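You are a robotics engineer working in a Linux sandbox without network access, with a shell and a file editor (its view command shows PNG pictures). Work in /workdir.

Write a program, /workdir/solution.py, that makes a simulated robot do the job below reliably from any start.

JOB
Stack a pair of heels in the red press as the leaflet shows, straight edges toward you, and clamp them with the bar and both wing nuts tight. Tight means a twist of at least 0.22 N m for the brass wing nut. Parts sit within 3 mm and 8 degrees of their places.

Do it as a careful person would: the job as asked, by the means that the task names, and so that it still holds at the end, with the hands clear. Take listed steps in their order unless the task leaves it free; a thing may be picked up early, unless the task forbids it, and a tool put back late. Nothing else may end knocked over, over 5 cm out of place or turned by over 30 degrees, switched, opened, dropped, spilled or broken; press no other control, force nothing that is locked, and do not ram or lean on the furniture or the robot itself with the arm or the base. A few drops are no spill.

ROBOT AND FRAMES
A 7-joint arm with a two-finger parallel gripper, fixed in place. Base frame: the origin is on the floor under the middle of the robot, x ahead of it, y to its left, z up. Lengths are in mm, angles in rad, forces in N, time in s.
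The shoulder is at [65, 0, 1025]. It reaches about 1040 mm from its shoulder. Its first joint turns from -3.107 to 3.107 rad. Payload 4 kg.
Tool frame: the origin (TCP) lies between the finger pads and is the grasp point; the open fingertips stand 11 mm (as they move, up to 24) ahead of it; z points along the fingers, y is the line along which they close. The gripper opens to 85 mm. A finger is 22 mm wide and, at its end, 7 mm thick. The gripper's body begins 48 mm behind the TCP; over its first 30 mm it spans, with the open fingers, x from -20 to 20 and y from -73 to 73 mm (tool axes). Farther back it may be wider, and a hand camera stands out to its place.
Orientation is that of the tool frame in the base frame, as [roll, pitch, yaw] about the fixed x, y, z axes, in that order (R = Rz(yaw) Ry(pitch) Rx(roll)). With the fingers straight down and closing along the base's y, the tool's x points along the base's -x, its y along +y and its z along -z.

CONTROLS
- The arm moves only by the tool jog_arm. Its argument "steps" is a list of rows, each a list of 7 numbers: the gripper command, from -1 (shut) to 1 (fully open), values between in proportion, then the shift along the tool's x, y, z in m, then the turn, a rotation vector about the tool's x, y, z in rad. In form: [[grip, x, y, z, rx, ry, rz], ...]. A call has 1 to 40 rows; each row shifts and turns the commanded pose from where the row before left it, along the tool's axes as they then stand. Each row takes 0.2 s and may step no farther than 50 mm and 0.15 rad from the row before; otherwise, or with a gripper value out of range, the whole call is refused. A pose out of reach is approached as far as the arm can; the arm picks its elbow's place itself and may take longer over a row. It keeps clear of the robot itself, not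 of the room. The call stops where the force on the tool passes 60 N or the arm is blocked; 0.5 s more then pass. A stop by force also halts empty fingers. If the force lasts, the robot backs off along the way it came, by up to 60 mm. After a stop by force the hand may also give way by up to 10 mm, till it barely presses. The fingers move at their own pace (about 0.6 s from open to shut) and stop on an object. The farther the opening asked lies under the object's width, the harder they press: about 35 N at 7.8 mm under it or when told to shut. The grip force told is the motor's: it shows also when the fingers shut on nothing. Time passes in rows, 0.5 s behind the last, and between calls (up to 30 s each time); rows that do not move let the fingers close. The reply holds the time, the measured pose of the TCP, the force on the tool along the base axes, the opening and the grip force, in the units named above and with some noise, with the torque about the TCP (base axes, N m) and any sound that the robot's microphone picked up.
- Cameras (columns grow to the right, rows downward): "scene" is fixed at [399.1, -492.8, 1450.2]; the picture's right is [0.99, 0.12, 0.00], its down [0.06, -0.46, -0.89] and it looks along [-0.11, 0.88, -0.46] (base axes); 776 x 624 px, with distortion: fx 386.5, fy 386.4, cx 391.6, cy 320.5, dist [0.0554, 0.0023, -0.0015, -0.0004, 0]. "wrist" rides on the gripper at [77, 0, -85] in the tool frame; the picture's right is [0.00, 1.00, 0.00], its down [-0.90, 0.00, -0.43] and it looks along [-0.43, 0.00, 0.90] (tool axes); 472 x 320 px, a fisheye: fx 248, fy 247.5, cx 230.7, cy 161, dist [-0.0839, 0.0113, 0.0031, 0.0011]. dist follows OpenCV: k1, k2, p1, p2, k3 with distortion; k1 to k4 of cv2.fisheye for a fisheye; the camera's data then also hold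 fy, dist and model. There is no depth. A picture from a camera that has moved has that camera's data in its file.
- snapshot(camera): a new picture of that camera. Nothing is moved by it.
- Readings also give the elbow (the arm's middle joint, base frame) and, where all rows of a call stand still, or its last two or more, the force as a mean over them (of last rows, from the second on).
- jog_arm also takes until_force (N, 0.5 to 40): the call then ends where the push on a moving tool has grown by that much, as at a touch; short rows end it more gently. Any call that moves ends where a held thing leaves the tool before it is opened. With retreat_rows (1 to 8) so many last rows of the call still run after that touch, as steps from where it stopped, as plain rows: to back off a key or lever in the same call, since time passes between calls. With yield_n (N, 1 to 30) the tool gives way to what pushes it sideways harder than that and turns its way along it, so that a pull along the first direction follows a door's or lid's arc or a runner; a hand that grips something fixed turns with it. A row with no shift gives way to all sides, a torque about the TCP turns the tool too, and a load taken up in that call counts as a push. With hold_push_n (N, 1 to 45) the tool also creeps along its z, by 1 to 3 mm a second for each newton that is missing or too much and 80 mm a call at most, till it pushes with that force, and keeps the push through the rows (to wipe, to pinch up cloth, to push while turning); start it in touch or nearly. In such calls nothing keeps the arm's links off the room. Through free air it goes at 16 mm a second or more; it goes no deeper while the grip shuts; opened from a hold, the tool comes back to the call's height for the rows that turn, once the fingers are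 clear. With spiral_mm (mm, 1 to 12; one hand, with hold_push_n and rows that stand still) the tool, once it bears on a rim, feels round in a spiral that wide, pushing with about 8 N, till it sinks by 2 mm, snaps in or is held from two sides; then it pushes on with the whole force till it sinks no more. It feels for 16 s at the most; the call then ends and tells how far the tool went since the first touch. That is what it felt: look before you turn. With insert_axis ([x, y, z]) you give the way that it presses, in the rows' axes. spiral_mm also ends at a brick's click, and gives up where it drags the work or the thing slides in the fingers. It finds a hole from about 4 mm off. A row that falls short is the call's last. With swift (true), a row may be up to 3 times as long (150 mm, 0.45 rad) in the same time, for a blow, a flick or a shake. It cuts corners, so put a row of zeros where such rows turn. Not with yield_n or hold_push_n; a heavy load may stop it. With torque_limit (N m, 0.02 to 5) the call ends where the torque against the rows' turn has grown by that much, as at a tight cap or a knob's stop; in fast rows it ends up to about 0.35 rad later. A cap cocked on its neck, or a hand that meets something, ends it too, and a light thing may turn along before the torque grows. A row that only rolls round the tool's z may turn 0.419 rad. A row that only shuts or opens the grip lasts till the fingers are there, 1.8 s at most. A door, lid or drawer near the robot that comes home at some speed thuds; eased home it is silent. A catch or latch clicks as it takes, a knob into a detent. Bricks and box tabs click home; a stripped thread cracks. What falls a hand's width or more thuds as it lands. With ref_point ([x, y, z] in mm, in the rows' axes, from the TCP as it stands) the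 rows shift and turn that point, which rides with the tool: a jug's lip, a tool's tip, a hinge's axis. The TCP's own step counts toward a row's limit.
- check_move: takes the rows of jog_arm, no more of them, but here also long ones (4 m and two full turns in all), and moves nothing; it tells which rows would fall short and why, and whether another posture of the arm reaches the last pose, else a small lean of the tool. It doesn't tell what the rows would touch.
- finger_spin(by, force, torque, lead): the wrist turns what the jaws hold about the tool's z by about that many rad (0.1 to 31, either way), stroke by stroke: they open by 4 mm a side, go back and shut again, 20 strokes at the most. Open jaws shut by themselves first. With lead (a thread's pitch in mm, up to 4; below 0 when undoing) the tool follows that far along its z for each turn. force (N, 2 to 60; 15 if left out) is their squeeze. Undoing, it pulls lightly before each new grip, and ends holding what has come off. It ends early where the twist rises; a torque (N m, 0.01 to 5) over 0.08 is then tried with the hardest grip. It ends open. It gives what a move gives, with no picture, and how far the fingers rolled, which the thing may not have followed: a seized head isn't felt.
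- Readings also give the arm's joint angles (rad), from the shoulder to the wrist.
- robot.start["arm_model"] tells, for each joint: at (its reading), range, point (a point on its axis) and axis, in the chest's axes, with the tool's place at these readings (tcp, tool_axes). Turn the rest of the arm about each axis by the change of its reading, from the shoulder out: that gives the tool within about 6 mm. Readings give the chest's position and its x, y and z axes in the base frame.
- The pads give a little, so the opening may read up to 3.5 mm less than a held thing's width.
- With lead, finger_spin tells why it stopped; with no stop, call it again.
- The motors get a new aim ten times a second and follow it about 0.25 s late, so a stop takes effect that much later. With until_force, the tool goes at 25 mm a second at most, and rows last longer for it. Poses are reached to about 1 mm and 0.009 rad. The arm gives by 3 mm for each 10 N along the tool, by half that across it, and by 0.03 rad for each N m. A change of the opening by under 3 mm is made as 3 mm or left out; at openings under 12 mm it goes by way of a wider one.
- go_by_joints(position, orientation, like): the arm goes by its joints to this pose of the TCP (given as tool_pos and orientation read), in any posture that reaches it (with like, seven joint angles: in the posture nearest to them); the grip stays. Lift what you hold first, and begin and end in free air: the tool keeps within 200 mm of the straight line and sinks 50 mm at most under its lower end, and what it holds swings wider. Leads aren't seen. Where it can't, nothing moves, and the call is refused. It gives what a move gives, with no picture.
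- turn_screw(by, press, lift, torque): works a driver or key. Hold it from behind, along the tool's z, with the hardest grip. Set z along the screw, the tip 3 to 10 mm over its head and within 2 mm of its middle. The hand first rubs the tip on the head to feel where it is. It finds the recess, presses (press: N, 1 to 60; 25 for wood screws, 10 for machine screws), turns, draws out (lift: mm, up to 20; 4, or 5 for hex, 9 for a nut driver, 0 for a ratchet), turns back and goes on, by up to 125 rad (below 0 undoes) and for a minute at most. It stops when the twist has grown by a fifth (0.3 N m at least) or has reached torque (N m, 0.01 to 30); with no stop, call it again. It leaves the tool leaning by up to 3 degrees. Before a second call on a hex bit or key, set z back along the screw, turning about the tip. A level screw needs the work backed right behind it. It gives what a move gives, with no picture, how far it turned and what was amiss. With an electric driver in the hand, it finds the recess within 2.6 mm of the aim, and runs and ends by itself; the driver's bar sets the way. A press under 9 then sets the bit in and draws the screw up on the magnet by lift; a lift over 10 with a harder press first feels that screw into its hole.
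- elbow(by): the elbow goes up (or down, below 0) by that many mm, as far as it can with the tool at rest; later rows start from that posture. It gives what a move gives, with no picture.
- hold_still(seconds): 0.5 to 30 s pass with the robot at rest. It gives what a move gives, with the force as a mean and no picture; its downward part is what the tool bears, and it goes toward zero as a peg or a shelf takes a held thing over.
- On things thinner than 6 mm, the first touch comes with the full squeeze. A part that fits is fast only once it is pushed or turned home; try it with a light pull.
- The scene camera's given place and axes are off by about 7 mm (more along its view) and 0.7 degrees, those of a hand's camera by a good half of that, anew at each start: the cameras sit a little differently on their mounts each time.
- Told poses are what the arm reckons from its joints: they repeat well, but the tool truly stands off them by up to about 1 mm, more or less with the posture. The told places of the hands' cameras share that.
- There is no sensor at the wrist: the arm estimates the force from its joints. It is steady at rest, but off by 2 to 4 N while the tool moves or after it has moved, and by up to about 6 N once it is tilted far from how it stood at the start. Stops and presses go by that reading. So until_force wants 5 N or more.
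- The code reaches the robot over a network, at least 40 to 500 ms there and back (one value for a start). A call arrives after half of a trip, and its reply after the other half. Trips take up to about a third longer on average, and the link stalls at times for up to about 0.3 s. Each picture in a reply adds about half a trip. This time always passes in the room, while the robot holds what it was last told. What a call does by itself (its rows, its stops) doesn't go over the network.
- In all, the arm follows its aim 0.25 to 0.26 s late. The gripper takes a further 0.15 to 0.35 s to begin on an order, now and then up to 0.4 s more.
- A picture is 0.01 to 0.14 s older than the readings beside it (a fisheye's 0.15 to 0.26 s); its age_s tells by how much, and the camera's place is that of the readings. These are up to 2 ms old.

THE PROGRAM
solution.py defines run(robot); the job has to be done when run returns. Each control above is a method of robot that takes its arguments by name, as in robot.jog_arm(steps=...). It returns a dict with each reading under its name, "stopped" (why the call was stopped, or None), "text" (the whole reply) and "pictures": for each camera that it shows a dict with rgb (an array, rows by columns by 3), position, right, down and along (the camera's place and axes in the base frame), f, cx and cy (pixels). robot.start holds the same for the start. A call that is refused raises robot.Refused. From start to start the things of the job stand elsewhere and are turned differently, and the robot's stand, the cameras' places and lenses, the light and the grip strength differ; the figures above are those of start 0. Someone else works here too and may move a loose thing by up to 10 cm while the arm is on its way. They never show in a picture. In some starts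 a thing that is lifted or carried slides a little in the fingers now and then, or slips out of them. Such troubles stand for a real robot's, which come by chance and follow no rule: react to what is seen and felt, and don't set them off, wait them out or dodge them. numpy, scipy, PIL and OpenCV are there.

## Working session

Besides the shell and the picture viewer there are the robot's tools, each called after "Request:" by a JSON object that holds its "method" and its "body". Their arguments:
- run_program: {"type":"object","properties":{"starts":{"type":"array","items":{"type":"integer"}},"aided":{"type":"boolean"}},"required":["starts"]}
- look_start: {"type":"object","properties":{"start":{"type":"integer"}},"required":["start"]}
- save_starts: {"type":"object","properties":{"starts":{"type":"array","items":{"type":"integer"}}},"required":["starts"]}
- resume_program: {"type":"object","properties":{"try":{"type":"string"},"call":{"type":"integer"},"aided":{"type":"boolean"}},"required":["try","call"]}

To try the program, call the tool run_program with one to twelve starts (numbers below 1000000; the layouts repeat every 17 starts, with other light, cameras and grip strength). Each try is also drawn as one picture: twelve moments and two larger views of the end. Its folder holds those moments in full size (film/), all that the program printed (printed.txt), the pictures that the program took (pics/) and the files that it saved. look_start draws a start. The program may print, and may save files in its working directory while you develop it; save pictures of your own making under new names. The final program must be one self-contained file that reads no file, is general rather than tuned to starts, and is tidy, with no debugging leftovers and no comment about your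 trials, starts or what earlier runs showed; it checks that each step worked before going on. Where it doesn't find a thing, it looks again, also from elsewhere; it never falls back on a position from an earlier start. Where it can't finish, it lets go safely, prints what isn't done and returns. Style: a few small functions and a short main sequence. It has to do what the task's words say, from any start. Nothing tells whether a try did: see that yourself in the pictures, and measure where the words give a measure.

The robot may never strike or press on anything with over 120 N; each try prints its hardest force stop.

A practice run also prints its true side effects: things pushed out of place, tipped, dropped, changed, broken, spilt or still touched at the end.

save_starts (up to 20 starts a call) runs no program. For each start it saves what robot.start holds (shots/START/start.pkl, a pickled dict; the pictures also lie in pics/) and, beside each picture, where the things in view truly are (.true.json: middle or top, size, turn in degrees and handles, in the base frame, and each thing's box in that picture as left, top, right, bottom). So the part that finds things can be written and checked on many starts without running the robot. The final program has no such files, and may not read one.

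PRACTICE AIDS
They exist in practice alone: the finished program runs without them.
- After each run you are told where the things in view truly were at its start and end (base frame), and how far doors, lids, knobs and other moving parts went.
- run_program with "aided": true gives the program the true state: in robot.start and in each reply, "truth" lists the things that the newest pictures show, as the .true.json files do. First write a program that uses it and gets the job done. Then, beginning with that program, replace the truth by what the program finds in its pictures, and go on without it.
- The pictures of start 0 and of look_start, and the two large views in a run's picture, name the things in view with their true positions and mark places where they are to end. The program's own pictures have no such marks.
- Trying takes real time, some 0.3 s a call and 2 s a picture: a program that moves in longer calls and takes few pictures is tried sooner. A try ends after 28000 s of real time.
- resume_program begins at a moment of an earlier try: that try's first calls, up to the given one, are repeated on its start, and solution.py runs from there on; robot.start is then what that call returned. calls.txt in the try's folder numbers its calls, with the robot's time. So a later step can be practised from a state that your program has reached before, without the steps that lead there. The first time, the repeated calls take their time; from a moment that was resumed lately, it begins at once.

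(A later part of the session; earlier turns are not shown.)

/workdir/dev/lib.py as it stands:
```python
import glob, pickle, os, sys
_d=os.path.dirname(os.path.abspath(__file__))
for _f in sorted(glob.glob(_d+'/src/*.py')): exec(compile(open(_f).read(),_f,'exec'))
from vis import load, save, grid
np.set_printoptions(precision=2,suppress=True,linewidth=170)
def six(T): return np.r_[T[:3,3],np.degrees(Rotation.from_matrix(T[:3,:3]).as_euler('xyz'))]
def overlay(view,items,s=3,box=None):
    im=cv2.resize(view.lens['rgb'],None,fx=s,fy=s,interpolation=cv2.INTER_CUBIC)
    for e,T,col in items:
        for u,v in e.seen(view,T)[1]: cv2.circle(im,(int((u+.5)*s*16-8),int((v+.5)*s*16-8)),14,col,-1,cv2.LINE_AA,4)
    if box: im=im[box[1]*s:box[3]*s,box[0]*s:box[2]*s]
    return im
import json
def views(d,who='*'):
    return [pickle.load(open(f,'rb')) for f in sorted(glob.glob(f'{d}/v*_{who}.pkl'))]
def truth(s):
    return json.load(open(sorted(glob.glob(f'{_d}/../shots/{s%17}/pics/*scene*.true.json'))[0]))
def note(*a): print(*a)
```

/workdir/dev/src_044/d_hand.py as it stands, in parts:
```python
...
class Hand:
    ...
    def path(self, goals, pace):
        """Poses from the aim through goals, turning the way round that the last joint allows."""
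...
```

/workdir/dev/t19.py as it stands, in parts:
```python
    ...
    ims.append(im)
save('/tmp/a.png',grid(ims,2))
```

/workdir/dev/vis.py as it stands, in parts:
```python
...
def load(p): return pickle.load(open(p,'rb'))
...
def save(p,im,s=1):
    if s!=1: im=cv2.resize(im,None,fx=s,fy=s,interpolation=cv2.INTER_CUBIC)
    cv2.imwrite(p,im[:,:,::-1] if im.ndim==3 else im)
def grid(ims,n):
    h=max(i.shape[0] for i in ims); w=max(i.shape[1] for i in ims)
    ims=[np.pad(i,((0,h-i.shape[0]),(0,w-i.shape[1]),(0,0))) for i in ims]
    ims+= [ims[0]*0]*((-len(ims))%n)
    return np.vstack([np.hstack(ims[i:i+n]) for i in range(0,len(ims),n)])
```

Request:
{"method": "run_program", "body": {"starts": [102,103,104,105,106,107,108,109,110,111]}}

```text
start 102: the program ran to its end; ended at 1398 s after 693 calls; force stops 0; side effects: none; picture: runs/044_start102/film.png
truly, at the start (base frame, mm): cream heel lift middle [359.0, 610.0, 744.0], turned 32.0 degrees; cream heel lift middle [689.0, 320.0, 744.0], turned -67.0 degrees; orange heel lift middle [581.0, 270.0, 744.0], turned 87.0 degrees; orange heel lift middle [206.0, 557.0, 744.0], turned -143.0 degrees; brown heel lift middle [290.0, 518.0, 744.0], turned 142.0 degrees; brown heel lift middle [491.0, 234.0, 744.0], turned -126.0 degrees; black top piece middle [554.0, 471.0, 744.0], turned 30.0 degrees; black top piece middle [165.0, 683.0, 744.0], turned 61.0 degrees; press bar middle [222.0, 402.0, 746.0], turned 135.0 degrees; brass wing nut middle [218.0, 740.0, 748.0], turned 147.0 degrees; brass wing nut middle [345.0, 302.0, 748.0], turned 51.0 degrees
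truly, at the end (base frame, mm): cream heel lift middle [408.0, 469.0, 756.0], turned -45.0 degrees; cream heel lift middle [463.0, 415.0, 756.0], turned -45.0 degrees; orange heel lift middle [407.0, 470.0, 764.0], turned -45.0 degrees; orange heel lift middle [463.0, 414.0, 764.0], turned -45.0 degrees; brown heel lift middle [407.0, 469.0, 772.0], turned -45.0 degrees; brown heel lift middle [462.0, 414.0, 772.0], turned -45.0 degrees; black top piece middle [406.0, 469.0, 780.0], turned -46.0 degrees; black top piece middle [461.0, 413.0, 780.0], turned -45.0 degrees; press bar middle [433.0, 441.0, 790.0], turned 135.0 degrees; brass wing nut middle [501.0, 373.0, 806.0], turned -42.0 degrees; brass wing nut middle [365.0, 508.0, 806.0], turned 11.0 degrees; heel leaflet middle [644.0, 628.0, 873.0], turned -46.0 degrees
stack ('black', -1): the arm did not get there (stopped in row 35: the held thing left the tool; the commanded pose is now the measured one)
  call 222
not there black
 turned 0.0 33.5 0.05/17 -0.13/17 0.06/17 0.09/17 0.06/17 -0.08/17 -0.03/17 0.15/17 -0.09/17 -0.04/16 0.04/16 0.06/16
 turned 0.0 33.8 0.07/17 -0.09/17 -0.06/17 -0.03/17 0.09/17 0.04/17 0.06/17 0.02/17 0.17/17 0.12/16 0.05/16
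 turned 14.89 33.9 -0.11/17 -0.08/17 0.17/17 -0.11/17 0.14/17 -0.03/17 -0.19/16 0.04/16 0.33/16 0.67/16 0.73/16 0.63/17 0.72/17 0.
 turned 14.65 33.8 0.36/16 0.40/16 0.47/16 0.56/16 0.65/16 0.51/16 0.54/16 0.53/16 0.60/16 0.76/16 0.74/17 0.51/16 0.91/17 0.65/17
Done: both heels are stacked and clamped.

start 103: the program ran to its end; ended at 1159 s after 650 calls; force stops 0; side effects: none; picture: runs/044_start103/film.png
truly, at the start (base frame, mm): cream heel lift middle [280.0, 457.0, 744.0], turned 15.0 degrees; cream heel lift middle [501.0, 158.0, 744.0], turned -153.0 degrees; orange heel lift middle [359.0, 328.0, 744.0], turned 46.0 degrees; orange heel lift middle [193.0, 548.0, 744.0], turned 84.0 degrees; brown heel lift middle [185.0, 397.0, 744.0], turned -105.0 degrees; brown heel lift middle [733.0, 232.0, 744.0], turned 29.0 degrees; black top piece middle [641.0, 289.0, 744.0], turned 154.0 degrees; black top piece middle [538.0, 415.0, 744.0], turned -8.0 degrees; press bar middle [299.0, 262.0, 746.0], turned -48.0 degrees; brass wing nut middle [368.0, 534.0, 748.0], turned -127.0 degrees; brass wing nut middle [540.0, 261.0, 748.0], turned 142.0 degrees; red lasting pin middle [32.0, 665.0, 764.0], turned -45.0 degrees; red lasting pin middle [56.0, 690.0, 764.0], turned -45.0 degrees; red lasting pin middle [9.0, 688.0, 764.0], turned -45.0 degrees; red lasting pin middle [34.0, 713.0, 764.0], turned -45.0 degrees; red lasting pin middle [-14.0, 711.0, 764.0], turned -45.0 degrees
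truly, at the end (base frame, mm): cream heel lift middle [408.0, 399.0, 756.0], turned -45.0 degrees; cream heel lift middle [463.0, 345.0, 756.0], turned -45.0 degrees; orange heel lift middle [407.0, 399.0, 764.0], turned -45.0 degrees; orange heel lift middle [463.0, 344.0, 764.0], turned -45.0 degrees; brown heel lift middle [407.0, 399.0, 772.0], turned -45.0 degrees; brown heel lift middle [462.0, 343.0, 772.0], turned -45.0 degrees; black top piece middle [462.0, 342.0, 780.0], turned -45.0 degrees; black top piece middle [406.0, 398.0, 780.0], turned -45.0 degrees; press bar middle [433.0, 369.0, 790.0], turned 135.0 degrees; brass wing nut middle [365.0, 438.0, 806.0], turned 36.0 degrees; brass wing nut middle [501.0, 302.0, 806.0], turned 173.0 degrees; heel leaflet middle [628.0, 566.0, 873.0], turned -46.0 degrees
not there brown
 turned 0.0 19.8 0.05/17 0.08/17 0.09/16 0.05/16 0.05/16 0.09/16 0.04/16 0.05/16 0.02/16 0.04/16 0.14/16 0.01/16
 turned 0.0 19.8 0.11/17 0.11/17 -0.14/16 0.08/16 0.05/16 -0.03/16 0.07/16 0.06/16 0.16/16 0.07/16 0.07/16 -0.14/16
 turned 13.57 19.5 0.13/16 0.12/16 0.07/16 0.10/16 0.02/16 0.02/16 -0.03/16 0.15/16 0.10/16 0.07/16 0.11/16 0.05/16 0.36/16 0.79/1
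 turned 15.85 19.8 0.21/16 0.35/16 0.36/16 0.45/16 0.31/16 0.40/17 0.42/17 0.39/17 0.47/17 0.67/17 0.56/18 0.75/18 0.76/19 0.96/20
Done: both heels are stacked and clamped.

start 104: the program ran to its end; ended at 1159 s after 652 calls; force stops 0; side effects: none; picture: runs/044_start104/film.png
truly, at the start (base frame, mm): cream heel lift middle [374.0, 636.0, 744.0], turned 67.0 degrees; cream heel lift middle [420.0, 204.0, 744.0], turned -8.0 degrees; orange heel lift middle [640.0, 387.0, 744.0], turned -90.0 degrees; orange heel lift middle [214.0, 627.0, 744.0], turned 142.0 degrees; brown heel lift middle [279.0, 683.0, 744.0], turned -48.0 degrees; brown heel lift middle [509.0, 282.0, 744.0], turned 117.0 degrees; black top piece middle [567.0, 446.0, 744.0], turned -11.0 degrees; black top piece middle [106.0, 730.0, 744.0], turned 124.0 degrees; press bar middle [186.0, 514.0, 746.0], turned -43.0 degrees; brass wing nut middle [459.0, 398.0, 748.0], turned -62.0 degrees; brass wing nut middle [362.0, 337.0, 748.0], turned -80.0 degrees; red lasting pin middle [-39.0, 807.0, 764.0], turned -45.0 degrees
truly, at the end (base frame, mm): cream heel lift middle [391.0, 486.0, 756.0], turned -45.0 degrees; cream heel lift middle [337.0, 540.0, 756.0], turned -45.0 degrees; orange heel lift middle [392.0, 485.0, 764.0], turned -45.0 degrees; orange heel lift middle [336.0, 540.0, 764.0], turned -45.0 degrees; brown heel lift middle [391.0, 484.0, 772.0], turned -45.0 degrees; brown heel lift middle [336.0, 540.0, 772.0], turned -45.0 degrees; black top piece middle [335.0, 539.0, 780.0], turned -45.0 degrees; black top piece middle [391.0, 483.0, 780.0], turned -45.0 degrees; press bar middle [363.0, 511.0, 790.0], turned -45.0 degrees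; brass wing nut middle [431.0, 443.0, 806.0], turned 78.0 degrees; brass wing nut middle [295.0, 579.0, 806.0], turned 45.0 degrees; heel leaflet middle [535.0, 706.0, 873.0], turned -42.0 degrees
 turned 0.0 43.1 0.09/17 0.07/17 0.04/17 0.08/17 -0.02/17 -0.01/17 0.07/17 0.02/17 0.05/17 -0.04/17 -0.01/17 -0.01/17
not workable nut [182.56   8.7    8.48  90.    21.89 -43.02]
 turned 0.0 42.6 0.09/17 -0.03/17 0.02/17 -0.05/17 0.07/17 0.02/17 -0.12/17 -0.05/17 -0.07/17 0.07/17 0.05/17 0.13/17
 turned 14.41 42.9 0.08/17 0.04/17 0.10/17 0.08/17 -0.06/17 0.06/17 -0.05/17 -0.07/17 -0.09/17 -0.03/17 0.16/17 0.01/17 -0.06/16 0
 turned 15.61 42.9 0.46/16 0.65/16 0.51/16 0.59/16 0.83/16 0.64/16 0.54/16 0.80/16 1.05/17 0.98/17 0.82/17 0.94/17 0.98/17 1.03/17
Done: both heels are stacked and clamped.

start 105: the program ran to its end; ended at 1283 s after 631 calls; force stops 0; side effects: none; picture: runs/044_start105/film.png
truly, at the start (base frame, mm): cream heel lift middle [216.0, 422.0, 744.0], turned 83.0 degrees; cream heel lift middle [547.0, 67.0, 744.0], turned -151.0 degrees; orange heel lift middle [668.0, 231.0, 744.0], turned -127.0 degrees; orange heel lift middle [306.0, 607.0, 744.0], turned -37.0 degrees; brown heel lift middle [140.0, 366.0, 744.0], turned 117.0 degrees; brown heel lift middle [505.0, 188.0, 744.0], turned -130.0 degrees; black top piece middle [574.0, 294.0, 744.0], turned -82.0 degrees; black top piece middle [152.0, 503.0, 744.0], turned -95.0 degrees; press bar middle [333.0, 240.0, 746.0], turned 157.0 degrees; brass wing nut middle [282.0, 492.0, 748.0], turned 149.0 degrees; brass wing nut middle [601.0, 145.0, 748.0], turned 36.0 degrees; heel leaflet middle [592.0, 528.0, 873.0], turned -45.0 degrees
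truly, at the end (base frame, mm): cream heel lift middle [427.0, 309.0, 756.0], turned -44.0 degrees; cream heel lift middle [373.0, 364.0, 756.0], turned -45.0 degrees; orange heel lift middle [372.0, 364.0, 764.0], turned -45.0 degrees; orange heel lift middle [427.0, 308.0, 764.0], turned -45.0 degrees; brown heel lift middle [426.0, 308.0, 772.0], turned -45.0 degrees; brown heel lift middle [371.0, 363.0, 772.0], turned -46.0 degrees; black top piece middle [371.0, 362.0, 780.0], turned -45.0 degrees; black top piece middle [425.0, 307.0, 780.0], turned -45.0 degrees; press bar middle [397.0, 335.0, 790.0], turned 135.0 degrees; brass wing nut middle [330.0, 402.0, 806.0], turned 28.0 degrees; brass wing nut middle [466.0, 267.0, 806.0], turned 135.0 degrees; heel leaflet middle [592.0, 528.0, 873.0], turned -45.0 degrees
stack ('black', -1): the black part is not seen well in the fingers
  call 194
 turned 0.0 42.7 -0.03/17 -0.04/17 -0.05/17 -0.08/17 -0.06/17 0.16/17 0.05/17 -0.03/17 0.11/17 0.01/17 0.09/17 0.02/16
not there nut
 turned 0.0 43.3 0.22/17 -0.07/17 0.02/17 -0.14/17 -0.03/17 -0.05/17 0.05/17 -0.08/17 0.12/17 0.04/17 0.09/17 -0.04/17
 turned 14.77 42.7 0.08/17 0.03/17 0.02/17 0.00/17 -0.08/17 -0.06/17 0.05/17 -0.02/17 0.02/17 0.10/17 -0.05/16 0.19/16 0.52/16 0.6
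 turned 15.25 43.0 0.50/16 0.63/16 0.52/16 0.48/16 0.62/16 0.62/16 0.58/16 0.65/16 0.84/16 0.66/16 0.84/16 0.76/16 0.76/16 0.86/16
Done: both heels are stacked and clamped.

start 106: the program ran to its end; ended at 1239 s after 635 calls; force stops 0; side effects: none; picture: runs/044_start106/film.png
truly, at the start (base frame, mm): cream heel lift middle [380.0, 525.0, 744.0], turned 105.0 degrees; cream heel lift middle [523.0, 77.0, 744.0], turned 95.0 degrees; orange heel lift middle [445.0, 144.0, 744.0], turned -84.0 degrees; orange heel lift middle [330.0, 643.0, 744.0], turned 55.0 degrees; brown heel lift middle [184.0, 367.0, 744.0], turned -63.0 degrees; brown heel lift middle [686.0, 228.0, 744.0], turned -160.0 degrees; black top piece middle [546.0, 219.0, 744.0], turned -115.0 degrees; black top piece middle [228.0, 442.0, 744.0], turned 24.0 degrees; press bar middle [292.0, 230.0, 746.0], turned -48.0 degrees; brass wing nut middle [620.0, 187.0, 748.0], turned -95.0 degrees; brass wing nut middle [373.0, 271.0, 748.0], turned -39.0 degrees
truly, at the end (base frame, mm): cream heel lift middle [372.0, 364.0, 756.0], turned -45.0 degrees; cream heel lift middle [428.0, 309.0, 756.0], turned -45.0 degrees; orange heel lift middle [372.0, 364.0, 764.0], turned -45.0 degrees; orange heel lift middle [428.0, 308.0, 764.0], turned -45.0 degrees; brown heel lift middle [372.0, 363.0, 772.0], turned -46.0 degrees; brown heel lift middle [427.0, 307.0, 772.0], turned -45.0 degrees; black top piece middle [370.0, 363.0, 780.0], turned -45.0 degrees; black top piece middle [425.0, 307.0, 780.0], turned -45.0 degrees; press bar middle [398.0, 334.0, 790.0], turned 135.0 degrees; brass wing nut middle [466.0, 267.0, 806.0], turned 129.0 degrees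; brass wing nut middle [330.0, 402.0, 806.0], turned -165.0 degrees; heel leaflet middle [626.0, 507.0, 873.0], turned -45.0 degrees
spiral
 turned 0.0 42.2 -0.03/17 0.09/17 0.07/17 0.07/17 0.05/17 0.20/17 0.11/17 -0.01/17 -0.06/17 -0.04/17 0.05/17 0.11/17
 turned 0.0 42.8 -0.03/17 -0.02/17 -0.01/17 -0.10/17 0.06/17 0.03/17 0.15/17 -0.06/17 0.00/17 -0.04/17 -0.05/17 0.03/17
 turned 14.29 42.9 -0.02/17 0.04/17 0.23/17 0.03/17 0.08/17 0.03/17 0.05/17 0.20/17 0.21/17 -0.12/16 -0.06/16 0.62/16 1.00/16 0.85
 turned 15.25 43.2 0.53/16 0.51/16 0.43/16 0.46/16 0.65/16 0.75/16 0.60/16 0.81/17 0.78/17 0.99/17 0.79/17 0.86/17 0.88/17 0.68/17
Done: both heels are stacked and clamped.

start 107: the program ran to its end; ended at 256 s after 148 calls; force stops 7, the hardest at 68 N; side effects: none; picture: runs/044_start107/film.png
truly, at the start (base frame, mm): cream heel lift middle [165.0, 583.0, 744.0], turned 99.0 degrees; cream heel lift middle [609.0, 354.0, 744.0], turned 126.0 degrees; orange heel lift middle [344.0, 233.0, 744.0], turned -98.0 degrees; orange heel lift middle [82.0, 701.0, 744.0], turned -179.0 degrees; brown heel lift middle [24.0, 545.0, 744.0], turned -143.0 degrees; brown heel lift middle [420.0, 295.0, 744.0], turned 64.0 degrees; black top piece middle [471.0, 212.0, 744.0], turned -51.0 degrees; black top piece middle [213.0, 755.0, 744.0], turned -119.0 degrees; press bar middle [186.0, 383.0, 746.0], turned 146.0 degrees; brass wing nut middle [459.0, 409.0, 748.0], turned -108.0 degrees; brass wing nut middle [272.0, 617.0, 748.0], turned 146.0 degrees; heel leaflet middle [502.0, 623.0, 873.0], turned -45.0 degrees
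truly, at the end (base frame, mm): cream heel lift middle [321.0, 416.0, 756.0], turned -45.0 degrees; cream heel lift middle [266.0, 471.0, 756.0], turned -45.0 degrees; orange heel lift middle [344.0, 233.0, 744.0], turned -98.0 degrees; orange heel lift middle [82.0, 701.0, 744.0], turned -179.0 degrees; brown heel lift middle [24.0, 545.0, 744.0], turned -143.0 degrees; brown heel lift middle [420.0, 295.0, 744.0], turned 64.0 degrees; black top piece middle [471.0, 212.0, 744.0], turned -51.0 degrees; black top piece middle [213.0, 755.0, 744.0], turned -119.0 degrees; press bar middle [186.0, 383.0, 746.0], turned 146.0 degrees; brass wing nut middle [459.0, 409.0, 748.0], turned -108.0 degrees; brass wing nut middle [272.0, 617.0, 748.0], turned 146.0 degrees; heel leaflet middle [502.0, 623.0, 873.0], turned -45.0 degrees
stack ('cream', -1): the arm did not get there (stopped in row 27: the held thing left the tool; the commanded pose is now the measured one)
  call 58
stack ('cream', 1): the arm did not get there (out of reach)
  call 122
stack ('cream', 1): the arm did not get there (stopped in row 2: the force on the tool passed its limit at 60 N (the readings are from after the stop); the commanded pose is now the measured one)
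  call 125
stack ('cream', 1): the arm did not get there (stopped in row 6: the force on the tool passed its limit at 63 N (the readings are from after the stop); the commanded pose is now the measured one)
  call 128
stack ('cream', 1): the arm did not get there (stopped in row 5: the force on the tool passed its limit at 64 N (the readings are from after the stop); the commanded pose is now the measured one)
  call 131
stack ('cream', 1): the arm did not get there (stopped in row 5: the force on the tool passed its limit at 66 N (the readings are from after the stop); the commanded pose is now the measured one)
  call 134
stack ('cream', 1): the arm did not get there (stopped in row 5: the force on the tool passed its limit at 65 N (the readings are from after the stop); the commanded pose is now the measured one)
  call 137
stack ('cream', 1): the arm did not get there (stopped in row 6: the force on the tool passed its limit at 65 N (the readings are from after the stop); the commanded pose is now the measured one)
  call 140
stack ('cream', 1): the arm did not get there (stopped in row 6: the force on the tool passed its limit at 68 N (the readings are from after the stop); the commanded pose is now the measured one)
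  call 143
Stopped, as a step failed again and again. Not done: [('stack', 'cream', 1), ('stack', 'orange', -1), ('stack', 'orange', 1), ('stack', 'brown', -1), ('stack', 'brown', 1), ('stack', 'black', -1), ('stack', 'black', 1), ('stack', 'bar', -1), ('start_nut', -1), ('run_down', -1), ('start_nut', 1), ('run_down', 1), ('tighten', -1), ('tighten', 1)]

start 108: the program ran to its end; ended at 51 s after 24 calls; force stops 0; side effects: none; picture: runs/044_start108/film.png
truly, at the start (base frame, mm): cream heel lift middle [304.0, 466.0, 744.0], turned -79.0 degrees; cream heel lift middle [542.0, 152.0, 744.0], turned -67.0 degrees; orange heel lift middle [463.0, 89.0, 744.0], turned -97.0 degrees; orange heel lift middle [193.0, 587.0, 744.0], turned -7.0 degrees; brown heel lift middle [222.0, 416.0, 744.0], turned 50.0 degrees; brown heel lift middle [686.0, 144.0, 744.0], turned -26.0 degrees; black top piece middle [626.0, 273.0, 744.0], turned -134.0 degrees; black top piece middle [353.0, 594.0, 744.0], turned 86.0 degrees; press bar middle [348.0, 214.0, 746.0], turned -66.0 degrees; brass wing nut middle [476.0, 421.0, 748.0], turned 83.0 degrees; brass wing nut middle [532.0, 337.0, 748.0], turned 134.0 degrees; heel leaflet middle [627.0, 493.0, 873.0], turned -45.0 degrees
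truly, at the end (base frame, mm): cream heel lift middle [304.0, 466.0, 744.0], turned -79.0 degrees; cream heel lift middle [542.0, 152.0, 744.0], turned -67.0 degrees; orange heel lift middle [463.0, 89.0, 744.0], turned -97.0 degrees; orange heel lift middle [193.0, 587.0, 744.0], turned -7.0 degrees; brown heel lift middle [222.0, 416.0, 744.0], turned 50.0 degrees; brown heel lift middle [686.0, 144.0, 744.0], turned -26.0 degrees; black top piece middle [626.0, 273.0, 744.0], turned -134.0 degrees; black top piece middle [353.0, 594.0, 744.0], turned 86.0 degrees; press bar middle [348.0, 214.0, 746.0], turned -66.0 degrees; brass wing nut middle [476.0, 421.0, 748.0], turned 83.0 degrees; brass wing nut middle [532.0, 337.0, 748.0], turned 134.0 degrees; red lasting pin middle [32.0, 595.0, 764.0], turned -45.0 degrees; red lasting pin middle [56.0, 619.0, 764.0], turned -45.0 degrees; red lasting pin middle [9.0, 617.0, 764.0], turned -45.0 degrees; red lasting pin middle [34.0, 642.0, 764.0], turned -45.0 degrees; red lasting pin middle [-14.0, 640.0, 764.0], turned -45.0 degrees
Stopped, as the red press was not found. Not done: [('stack', 'cream', -1), ('stack', 'cream', 1), ('stack', 'orange', -1), ('stack', 'orange', 1), ('stack', 'brown', -1), ('stack', 'brown', 1), ('stack', 'black', -1), ('stack', 'black', 1), ('stack', 'bar', -1), ('start_nut', -1), ('run_down', -1), ('start_nut', 1), ('run_down', 1), ('tighten', -1), ('tighten', 1)]

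start 109: the program ran to its end; ended at 1156 s after 659 calls; force stops 0; side effects: none; picture: runs/044_start109/film.png
truly, at the start (base frame, mm): cream heel lift middle [332.0, 704.0, 744.0], turned 66.0 degrees; cream heel lift middle [485.0, 154.0, 744.0], turned 65.0 degrees; orange heel lift middle [414.0, 232.0, 744.0], turned 31.0 degrees; orange heel lift middle [287.0, 594.0, 744.0], turned -28.0 degrees; brown heel lift middle [184.0, 697.0, 744.0], turned -39.0 degrees; brown heel lift middle [529.0, 337.0, 744.0], turned 122.0 degrees; black top piece middle [571.0, 242.0, 744.0], turned -164.0 degrees; black top piece middle [495.0, 524.0, 744.0], turned 177.0 degrees; press bar middle [272.0, 406.0, 746.0], turned -27.0 degrees; brass wing nut middle [389.0, 645.0, 748.0], turned 118.0 degrees; brass wing nut middle [539.0, 437.0, 748.0], turned -35.0 degrees
truly, at the end (base frame, mm): cream heel lift middle [428.0, 450.0, 756.0], turned -45.0 degrees; cream heel lift middle [372.0, 506.0, 756.0], turned -45.0 degrees; orange heel lift middle [428.0, 450.0, 764.0], turned -45.0 degrees; orange heel lift middle [372.0, 505.0, 764.0], turned -45.0 degrees; brown heel lift middle [426.0, 449.0, 772.0], turned -45.0 degrees; brown heel lift middle [371.0, 505.0, 772.0], turned -45.0 degrees; black top piece middle [425.0, 448.0, 780.0], turned -45.0 degrees; black top piece middle [370.0, 504.0, 780.0], turned -45.0 degrees; press bar middle [398.0, 476.0, 790.0], turned -45.0 degrees; brass wing nut middle [466.0, 408.0, 806.0], turned -11.0 degrees; brass wing nut middle [330.0, 544.0, 806.0], turned 33.0 degrees; heel leaflet middle [592.0, 670.0, 873.0], turned -45.0 degrees
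not there black
 turned 0.0 39.1 0.02/17 -0.01/17 0.06/17 -0.07/17 0.02/17 0.10/17 0.01/17 -0.02/17 0.04/17 0.14/17 0.05/17 -0.01/16
 turned 0.0 38.8 0.03/17 0.11/17 -0.02/17 0.08/17 0.06/17 0.24/17 -0.04/17 0.09/17 -0.05/17 0.20/17 0.02/17 0.07/17
 turned 16.45 38.4 0.32/17 0.06/17 0.09/17 0.05/17 0.10/17 0.14/17 0.10/17 -0.02/17 0.07/17 0.15/17 -0.03/16 0.10/16 0.67/16 1.00/
 turned 16.45 39.1 0.39/16 0.40/16 0.35/16 0.50/16 0.50/16 0.58/16 0.47/16 0.30/16 0.60/16 0.67/16 0.66/16 0.64/16 0.93/17 0.85/17
Done: both heels are stacked and clamped.

start 110: the program ran to its end; ended at 1214 s after 665 calls; force stops 0; side effects: none; picture: runs/044_start110/film.png
truly, at the start (base frame, mm): cream heel lift middle [571.0, 147.0, 744.0], turned -26.0 degrees; cream heel lift middle [411.0, -111.0, 744.0], turned -177.0 degrees; orange heel lift middle [310.0, -70.0, 744.0], turned 32.0 degrees; orange heel lift middle [576.0, 264.0, 744.0], turned 96.0 degrees; brown heel lift middle [369.0, 82.0, 744.0], turned -62.0 degrees; brown heel lift middle [443.0, -198.0, 744.0], turned -160.0 degrees; black top piece middle [523.0, -106.0, 744.0], turned -112.0 degrees; black top piece middle [442.0, 326.0, 744.0], turned 88.0 degrees; press bar middle [287.0, 267.0, 746.0], turned -90.0 degrees; brass wing nut middle [325.0, -1.0, 748.0], turned -169.0 degrees; brass wing nut middle [392.0, 174.0, 748.0], turned 48.0 degrees; heel leaflet middle [742.0, 105.0, 873.0], turned -90.0 degrees; red lasting pin middle [428.0, 598.0, 764.0], turned -90.0 degrees; red lasting pin middle [393.0, 598.0, 764.0], turned -90.0 degrees; red lasting pin middle [428.0, 630.0, 764.0], turned -90.0 degrees; steel shank middle [493.0, 630.0, 762.0], turned -90.0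 degrees
truly, at the end (base frame, mm): cream heel lift middle [471.0, 65.0, 756.0], turned -89.0 degrees; orange heel lift middle [470.0, 66.0, 764.0], turned -89.0 degrees; orange heel lift middle [470.0, 144.0, 764.0], turned -90.0 degrees; brown heel lift middle [469.0, 143.0, 772.0], turned -90.0 degrees; brown heel lift middle [469.0, 65.0, 772.0], turned -89.0 degrees; black top piece middle [469.0, 65.0, 780.0], turned -90.0 degrees; black top piece middle [468.0, 144.0, 780.0], turned -90.0 degrees; press bar middle [468.0, 106.0, 790.0], turned -90.0 degrees; brass wing nut middle [468.0, 9.0, 807.0], turned -146.0 degrees; brass wing nut middle [468.0, 201.0, 806.0], turned 11.0 degrees; heel leaflet middle [742.0, 105.0, 873.0], turned -90.0 degrees
not there black
 turned 0.0 31.7 0.14/17 0.14/17 0.14/17 0.24/17 0.04/17 0.11/17 0.14/17 -0.03/17 0.05/16 0.10/16 0.12/16 0.22/16
 turned 0.0 32.1 0.24/17 0.29/17 0.18/17 0.15/17 0.12/16 0.05/16 0.05/16 0.20/16 0.12/16 0.08/16 0.16/16 0.12/16
 turned 10.45 31.6 0.32/16 0.45/16 0.47/16 0.39/16 0.50/16 0.57/16 0.59/16 0.55/16 0.75/17 0.72/17 0.73/17 0.83/17 0.79/17 0.89/18
 turned 18.25 31.5 0.26/17 0.07/16 0.06/16 0.56/16 1.11/17
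Done: both heels are stacked and clamped.

start 111: the program ran to its end; ended at 53 s after 28 calls; force stops 0; side effects: none; picture: runs/044_start111/film.png
truly, at the start (base frame, mm): cream heel lift middle [378.0, 639.0, 744.0], turned 73.0 degrees; cream heel lift middle [524.0, 199.0, 744.0], turned -110.0 degrees; orange heel lift middle [467.0, 283.0, 744.0], turned 177.0 degrees; orange heel lift middle [256.0, 767.0, 744.0], turned 109.0 degrees; brown heel lift middle [201.0, 589.0, 744.0], turned -55.0 degrees; brown heel lift middle [620.0, 365.0, 744.0], turned 165.0 degrees; black top piece middle [584.0, 454.0, 744.0], turned 45.0 degrees; black top piece middle [188.0, 448.0, 744.0], turned -41.0 degrees; press bar middle [342.0, 410.0, 746.0], turned 143.0 degrees; brass wing nut middle [302.0, 587.0, 748.0], turned 6.0 degrees; brass wing nut middle [453.0, 521.0, 748.0], turned 105.0 degrees
truly, at the end (base frame, mm): cream heel lift middle [378.0, 639.0, 744.0], turned 73.0 degrees; cream heel lift middle [524.0, 199.0, 744.0], turned -110.0 degrees; orange heel lift middle [467.0, 283.0, 744.0], turned 177.0 degrees; orange heel lift middle [256.0, 767.0, 744.0], turned 109.0 degrees; brown heel lift middle [201.0, 589.0, 744.0], turned -55.0 degrees; brown heel lift middle [620.0, 365.0, 744.0], turned 165.0 degrees; black top piece middle [584.0, 454.0, 744.0], turned 45.0 degrees; black top piece middle [188.0, 448.0, 744.0], turned -41.0 degrees; press bar middle [342.0, 410.0, 746.0], turned 143.0 degrees; brass wing nut middle [302.0, 587.0, 748.0], turned 6.0 degrees; brass wing nut middle [453.0, 521.0, 748.0], turned 105.0 degrees; red lasting pin middle [-4.0, 771.0, 764.0], turned -45.0 degrees
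Stopped, as the red press was not found. Not done: [('stack', 'cream', -1), ('stack', 'cream', 1), ('stack', 'orange', -1), ('stack', 'orange', 1), ('stack', 'brown', -1), ('stack', 'brown', 1), ('stack', 'black', -1), ('stack', 'black', 1), ('stack', 'bar', -1), ('start_nut', -1), ('run_down', -1), ('start_nut', 1), ('run_down', 1), ('tighten', -1), ('tighten', 1)]
```

```bash
cd /workdir/dev; sed -n '/^11[0-9] /,/^135 /p' ../runs/044_start107/log.txt | cut -c1-260; tail -12 ../runs/044_start107/notes.txt | cut -c1-160; ls ../runs/044_start108 ../runs/044_start111 | grep ^v | tr '\n' ' '; python3 - <<'E'
from lib import *
ims=[]
for r in (108,111):
    for f in sorted(glob.glob(f'../runs/044_start{r}/v*.pkl'))[:3]:
        im=load(f)['pic']['rgb'].copy(); cv2.putText(im,f'{r} '+os.path.basename(f)[:-4],(5,20),0,.5,(255,255,0),1); ims.append(im)
save('/tmp/a.png',grid(ims,3))
E
```

```text
110 203.5 look<_lk jog n2 d[-0.0, -0.0, -0.0] {} [322.0, 413.9, 816.9] F[-0.4, 0.9, -1.9] T[-0.1, -0.08, 0.01] g58.9/23.8  ['mean force: [-0.33, 0.92, -1.79]']
112 205.1 complete<go jog n3 d[-1.7, 1.0, 5.6] {} [320.2, 414.9, 811.1] F[-0.8, 0.2, -0.8] T[-0.05, -0.01, -0.08] g58.9/23.9  []
113 206.1 look<_lk jog n2 d[0.0, 0.0, 0.0] {} [320.1, 415.0, 811.5] F[-0.9, 0.2, -0.8] T[-0.06, -0.01, -0.09] g58.9/23.7  ['mean force: [-0.84, 0.19, -0.71]']
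115 207.7 complete<go jog n3 d[0.5, 0.4, -0.3] {} [320.1, 413.5, 811.5] F[-0.5, 2.5, -1.7] T[-0.31, -0.06, -0.09] g58.9/23.9  []
116 208.7 look<_lk jog n2 d[0.0, 0.0, -0.0] {} [320.1, 413.6, 811.8] F[-0.4, 2.6, -1.9] T[-0.34, -0.04, -0.08] g58.9/24.0  ['mean force: [-0.52, 2.55, -1.81]']
118 210.2 complete<go jog n3 d[-0.6, -0.7, 0.1] {} [320.2, 414.8, 812.3] F[-1.9, 1.3, -1.2] T[-0.22, -0.22, -0.08] g58.9/23.3  []
119 211.2 look<_lk jog n2 d[-0.0, 0.0, 0.0] {} [320.2, 414.9, 812.6] F[-1.9, 1.3, -1.3] T[-0.22, -0.22, -0.08] g58.9/23.5  ['mean force: [-1.93, 1.31, -1.22]']
121 215.9 feel<stack jog n23 d[0.1, 0.2, 45.0] {'until_force': 10} [321.4, 415.7, 784.1] F[-2.4, -1.5, 7.0] T[-0.43, -0.05, -0.07] g8.7/1.3 stopped in row 19: the held thing left the tool; the commanded pose is now the measured on []
122 217.6 complete<travel jog n5 d[0.4, 1.4, -41.2] {} [318.0, 412.6, 786.6] F[5.5, 19.1, -47.6] T[0.23, 0.13, -0.21] g0.0/18.3  []
123 218.8 clear_hand<insist jog n3 d[-0.0, 0.0, 0.0] {} [317.2, 411.8, 790.4] F[3.1, 14.8, -42.4] T[-0.19, 0.04, -0.01] g0.0/18.2  ['mean force: [4.42, 16.26, -43.75]']
124 220.6 grip<clear_hand jog n1 d[-0.0, 0.0, 0.0] {} [311.9, 406.5, 789.2] F[-6.6, -4.6, -1.2] T[-0.32, -0.14, -0.19] g29.4/0.2  ['mean force: [-4.62, -4.17, 0.77]']
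125 221.5 complete<go jog n24 d[-67.4, -43.1, -188.8] {} [308.2, 402.6, 795.5] F[-2.1, 1.2, -0.1] T[-0.3, -0.11, -0.05] g29.4/0.0 stopped in row 2: the force on the tool passed its limit at 60 N (the readings are from af []
126 222.7 clear_hand<insist jog n3 d[0.0, -0.0, 0.0] {} [308.5, 402.8, 795.3] F[-2.7, 0.7, -0.8] T[-0.31, -0.1, -0.06] g29.4/0.1  ['mean force: [-2.49, 0.72, -0.65]']
127 223.9 grip<clear_hand jog n1 d[0.0, -0.0, 0.0] {} [307.4, 401.9, 793.5] F[-3.9, -0.9, -1.9] T[-0.3, 0.03, -0.04] g39.1/0.1  ['mean force: [-4.25, -1.09, -1.05]']
128 225.6 complete<go jog n24 d[-62.2, -39.6, -182.0] {} [301.9, 396.0, 796.5] F[-3.8, -4.7, -1.5] T[0.11, 0.05, 0.0] g49.9/0.0 stopped in row 6: the force on the tool passed its limit at 63 N (the readings are from af []
129 226.8 clear_hand<insist jog n3 d[-0.0, -0.0, -0.0] {} [304.9, 399.4, 797.2] F[2.0, 3.7, -4.0] T[-0.15, -0.05, -0.11] g40.3/1.9  ['mean force: [1.9, 3.27, -4.06]']
130 228.4 grip<clear_hand jog n1 d[-0.0, -0.0, -0.0] {} [303.0, 397.0, 795.9] F[-2.5, -1.5, -2.0] T[-0.37, 0.06, 0.03] g49.6/0.0  ['mean force: [-2.19, -0.89, -1.4]']
131 229.9 complete<go jog n24 d[-52.6, -33.6, -180.0] {} [297.9, 391.4, 796.7] F[-1.8, -4.0, -6.6] T[-0.03, 0.49, -0.15] g62.3/0.1 stopped in row 5: the force on the tool passed its limit at 64 N (the readings are from af []
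132 231.1 clear_hand<insist jog n3 d[-0.0, 0.0, 0.0] {} [301.2, 395.3, 797.9] F[-0.2, 1.2, -3.5] T[0.14, -0.08, -0.09] g51.1/1.3  ['mean force: [-0.45, 1.01, -3.43]']
133 232.3 grip<clear_hand jog n1 d[-0.0, 0.0, 0.0] {} [298.2, 392.2, 796.9] F[-4.0, -3.1, -2.2] T[0.1, -0.03, 0.04] g60.5/0.0  ['mean force: [-2.85, -1.37, -2.76]']
134 233.9 complete<go jog n24 d[-45.8, -30.5, -179.2] {} [297.5, 390.8, 797.7] F[1.3, 1.7, -4.8] T[0.25, 0.12, -0.03] g61.7/0.2 stopped in row 5: the force on the tool passed its limit at 66 N (the readings are from af []
135 235.6 clear_hand<insist jog n3 d[-0.0, -0.0, 0.0] {} [297.2, 390.9, 797.3] F[-0.9, 2.3, -1.3] T[0.21, -0.18, 0.0] g61.7/1.4  ['mean force: [-2.0, 1.91, -2.12]']
 line_up off [ 0.5  -0.69 36.18  0.09  0.21  0.17] lag [-0.5   0.49]
 load 0.47 0.98 [ 1.6   0.4  -0.35] [ 0.65  0.45 -3.29 -0.14 -0.21  0.03]
 line_up off [-0.39  0.31 36.57  0.09  0.14  0.1 ] lag [-0.5   0.11]
down cream 1 [-0.02  1.67  8.08 -0.02 -0.09 -0.13] [-2.4, -1.5, 7.0] 215.9
KEEP trouble122 122 217.6
KEEP trouble125 125 221.5
KEEP trouble128 128 225.6
KEEP trouble131 131 229.9
KEEP trouble134 134 233.9
KEEP trouble137 137 238.4
KEEP trouble140 140 242.9
KEEP trouble143 143 246.5
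v001_find_press.pkl v002_find_press.pkl v003_find_press.pkl v004_find_press.pkl v005_find_press.pkl v006_find_press.pkl v001_find_press.pkl v002_find_press.pkl v003_find_press.pkl v004_find_press.pkl v005_find_press.pkl v006_find_press.pkl v007_find_press.pkl 
```

View /tmp/a.png

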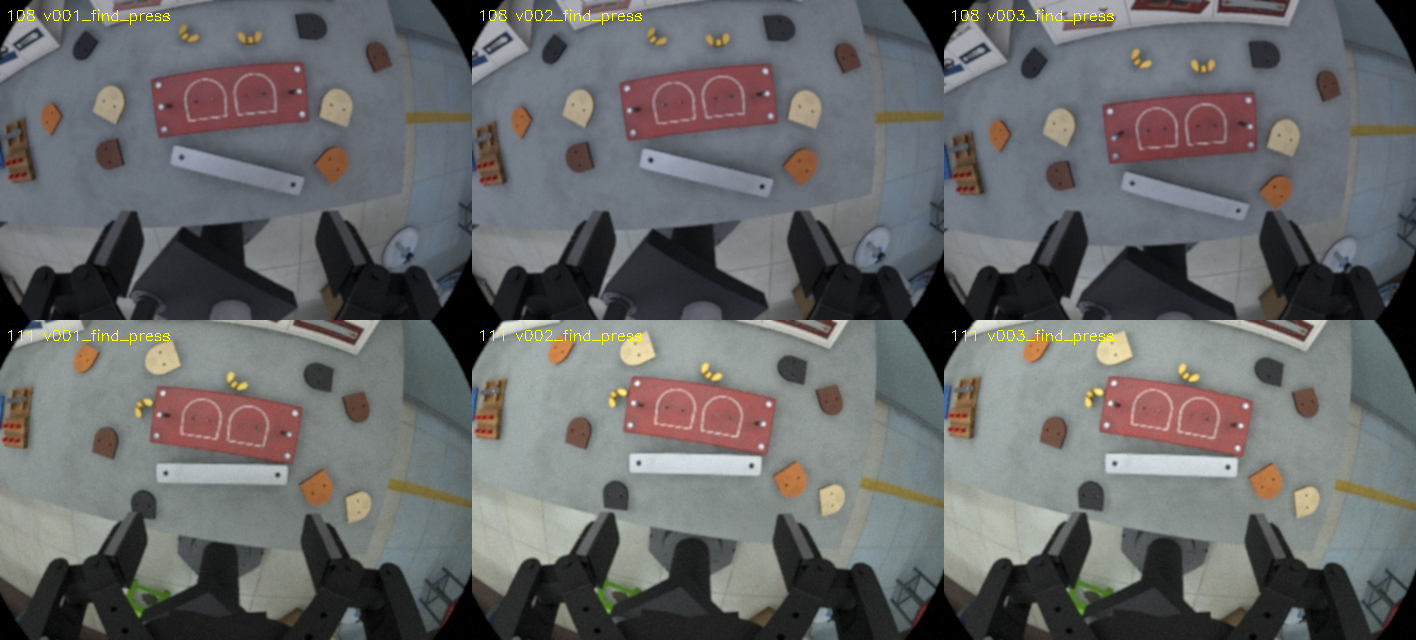

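```bash
cd /workdir/dev; ls ../runs/044_start107/film ../runs/044_start107/pics | tail -30 | tr '\n' ' '; tail -24 ../runs/044_start107/notes.txt | head -16| cut -c1-160; sed -n '/^136 /,$p' ../runs/044_start107/log.txt | cut -c1-200; python3 - <<'E'
from lib import *
fs=sorted(glob.glob('../runs/044_start107/film/*.png'))[-3:]
ims=[cv2.imread(f)[...,::-1] for f in fs]; print([i.shape for i in ims])
ims=[cv2.resize(i,(700,int(700*i.shape[0]/i.shape[1]))) for i in ims]
v=cv2.resize(load(sorted(glob.glob('../runs/044_start107/v*.pkl'))[-1])['pic']['rgb'],ims[0].shape[1::-1])
save('/tmp/a.png',grid(ims+[v],2))
E
```

```text
067_wrist.json 067_wrist.png 084_wrist.json 084_wrist.png 088_wrist.json 088_wrist.png 091_wrist.json 091_wrist.png 095_wrist.json 095_wrist.png 099_wrist.json 099_wrist.png 103_wrist.json 103_wrist.png 113_wrist.json 113_wrist.png 116_wrist.json 116_wrist.png 123_wrist.json 123_wrist.png 128_wrist.json 128_wrist.png 137_wrist.json 137_wrist.png 140_wrist.json 140_wrist.png 143_wrist.json 143_wrist.png 146_wrist.json 146_wrist.png  line_up off [ 0.27  0.67 45.85  0.03 -0.22 -0.03] lag [ 0.31 -0.66]
 load 1.0 1.0 [0.83 0.43 0.64] [ 0.45  0.48  1.19  0.02 -0.02 -0.03]
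 line_up off [-0.28  0.41 37.06  0.08 -0.32 -0.12] lag [ 0.   -1.08]
down cream -1 [-0.56  0.7  -0.34  0.08 -0.32 -0.12] [0.3, 0.8, -0.9] 173.9
KEEP step1 96 176.1
near cream 0.93 [ 0.2   0.25 -0.    0.    0.   -0.24]
took cream level -0.8 gap 58.9 59.0 at [-189.   13.   -0.    0.    0.  143.] 193.9
 load 0.52 0.97 [ 1.27  0.52 -0.49] [ 0.65  0.39 -2.72 -0.25 -0.49  0.12]
 line_up off [ 1.91  0.97 41.52 -0.14 -0.43  0.41] lag [-0.57  0.33]
 load 0.57 0.98 [ 1.4   0.47 -0.47] [ 0.69  0.25 -2.82 -0.23 -0.17 -0.  ]
 line_up off [-0.67  0.37 35.82 -0.    0.35 -0.21] lag [-0.61 -0.28]
 load 0.35 0.97 [-1.04  0.7  -0.22] [ 1.01  0.12 -3.01 -0.15 -0.13  0.04]
 line_up off [ 0.5  -0.69 36.18  0.09  0.21  0.17] lag [-0.5   0.49]
 load 0.47 0.98 [ 1.6   0.4  -0.35] [ 0.65  0.45 -3.29 -0.14 -0.21  0.03]
 line_up off [-0.39  0.31 36.57  0.09  0.14  0.1 ] lag [-0.5   0.11]
down cream 1 [-0.02  1.67  8.08 -0.02 -0.09 -0.13] [-2.4, -1.5, 7.0] 215.9
136 236.8 grip<clear_hand jog n1 d[-0.0, -0.0, 0.0] {} [293.9, 387.0, 795.4] F[-4.7, -0.5, -2.8] T[-0.05, 0.08, 0.01] g71.6/0.2  ['mean force: [-3.35, 0.81, -2.57]']
137 238.4 complete<go jog n24 d[-44.5, -31.2, -178.2] {} [293.9, 386.1, 797.5] F[2.0, 4.7, -4.1] T[-0.03, 0.34, 0.01] g73.2/1.6 stopped in row 5: the force on the tool passed its limit at 65 N (the re
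138 239.6 clear_hand<insist jog n3 d[0.0, 0.0, -0.0] {} [293.7, 386.0, 797.1] F[1.3, 4.6, -5.4] T[-0.02, 0.32, -0.08] g73.2/1.6  ['mean force: [1.38, 4.59, -5.19]']
139 241.2 grip<clear_hand jog n1 d[0.0, 0.0, -0.0] {} [291.1, 382.6, 795.3] F[-3.2, -6.0, -1.7] T[0.13, 0.15, 0.0] g82.2/0.1  ['mean force: [-1.93, -2.73, -2.48]']
140 242.9 complete<go jog n24 d[-37.7, -27.6, -177.5] {} [290.6, 381.2, 796.6] F[1.2, 1.9, -1.3] T[-0.06, 0.23, 0.0] g84.0/0.9 stopped in row 6: the force on the tool passed its limit at 65 N (the rea
141 244.1 clear_hand<insist jog n3 d[0.0, 0.0, 0.0] {} [290.4, 381.0, 795.8] F[1.2, 2.0, -3.4] T[-0.1, 0.21, -0.07] g84.0/0.9  ['mean force: [1.23, 2.21, -3.17]']
142 244.9 grip<clear_hand jog n1 d[0.0, 0.0, 0.0] {} [290.4, 381.1, 795.8] F[1.3, 2.2, -3.4] T[-0.14, 0.2, -0.09] g84.0/0.5  ['mean force: [1.22, 2.13, -3.41]']
143 246.5 complete<go jog n24 d[-31.2, -25.7, -177.8] {} [292.3, 380.3, 797.5] F[2.1, 4.9, -4.2] T[-0.39, 0.23, -0.07] g85.9/3.3 stopped in row 6: the force on the tool passed its limit at 68 N (the r
144 247.7 clear_hand<insist jog n3 d[-0.0, -0.0, 0.0] {} [290.5, 379.1, 798.0] F[-1.2, 1.7, -0.8] T[-0.1, -0.21, -0.03] g84.0/0.2  ['mean force: [-1.02, 1.78, -0.71]']
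145 248.5 grip<clear_hand jog n1 d[-0.0, -0.0, 0.0] {} [290.5, 379.1, 798.0] F[-1.4, 1.8, -0.6] T[-0.1, -0.22, -0.02] g84.0/1.2  ['mean force: [-1.33, 1.81, -0.67]']
146 254.1 complete<go jog n24 d[-30.4, -28.2, -176.9] {} [232.4, 357.5, 971.7] F[-1.4, 2.1, -0.3] T[-0.24, -0.11, -0.1] g83.7/0.1  []
147 255.0 withdraw<clear_hand go_ n1 d[0, 0, 0] {} [236.7, 361.0, 972.9] F[-0.3, 3.2, -0.5] T[-0.5, 0.04, -0.06] g83.7/0.1  []
148 255.8 complete<go jog n1 d[-0.2, 0.1, 0.0] {} [237.1, 360.6, 973.2] F[-0.9, 2.4, -1.2] T[-0.36, -0.19, -0.05] g83.7/0.0  []
[(400, 640, 3), (400, 640, 3), (400, 640, 3)]
```

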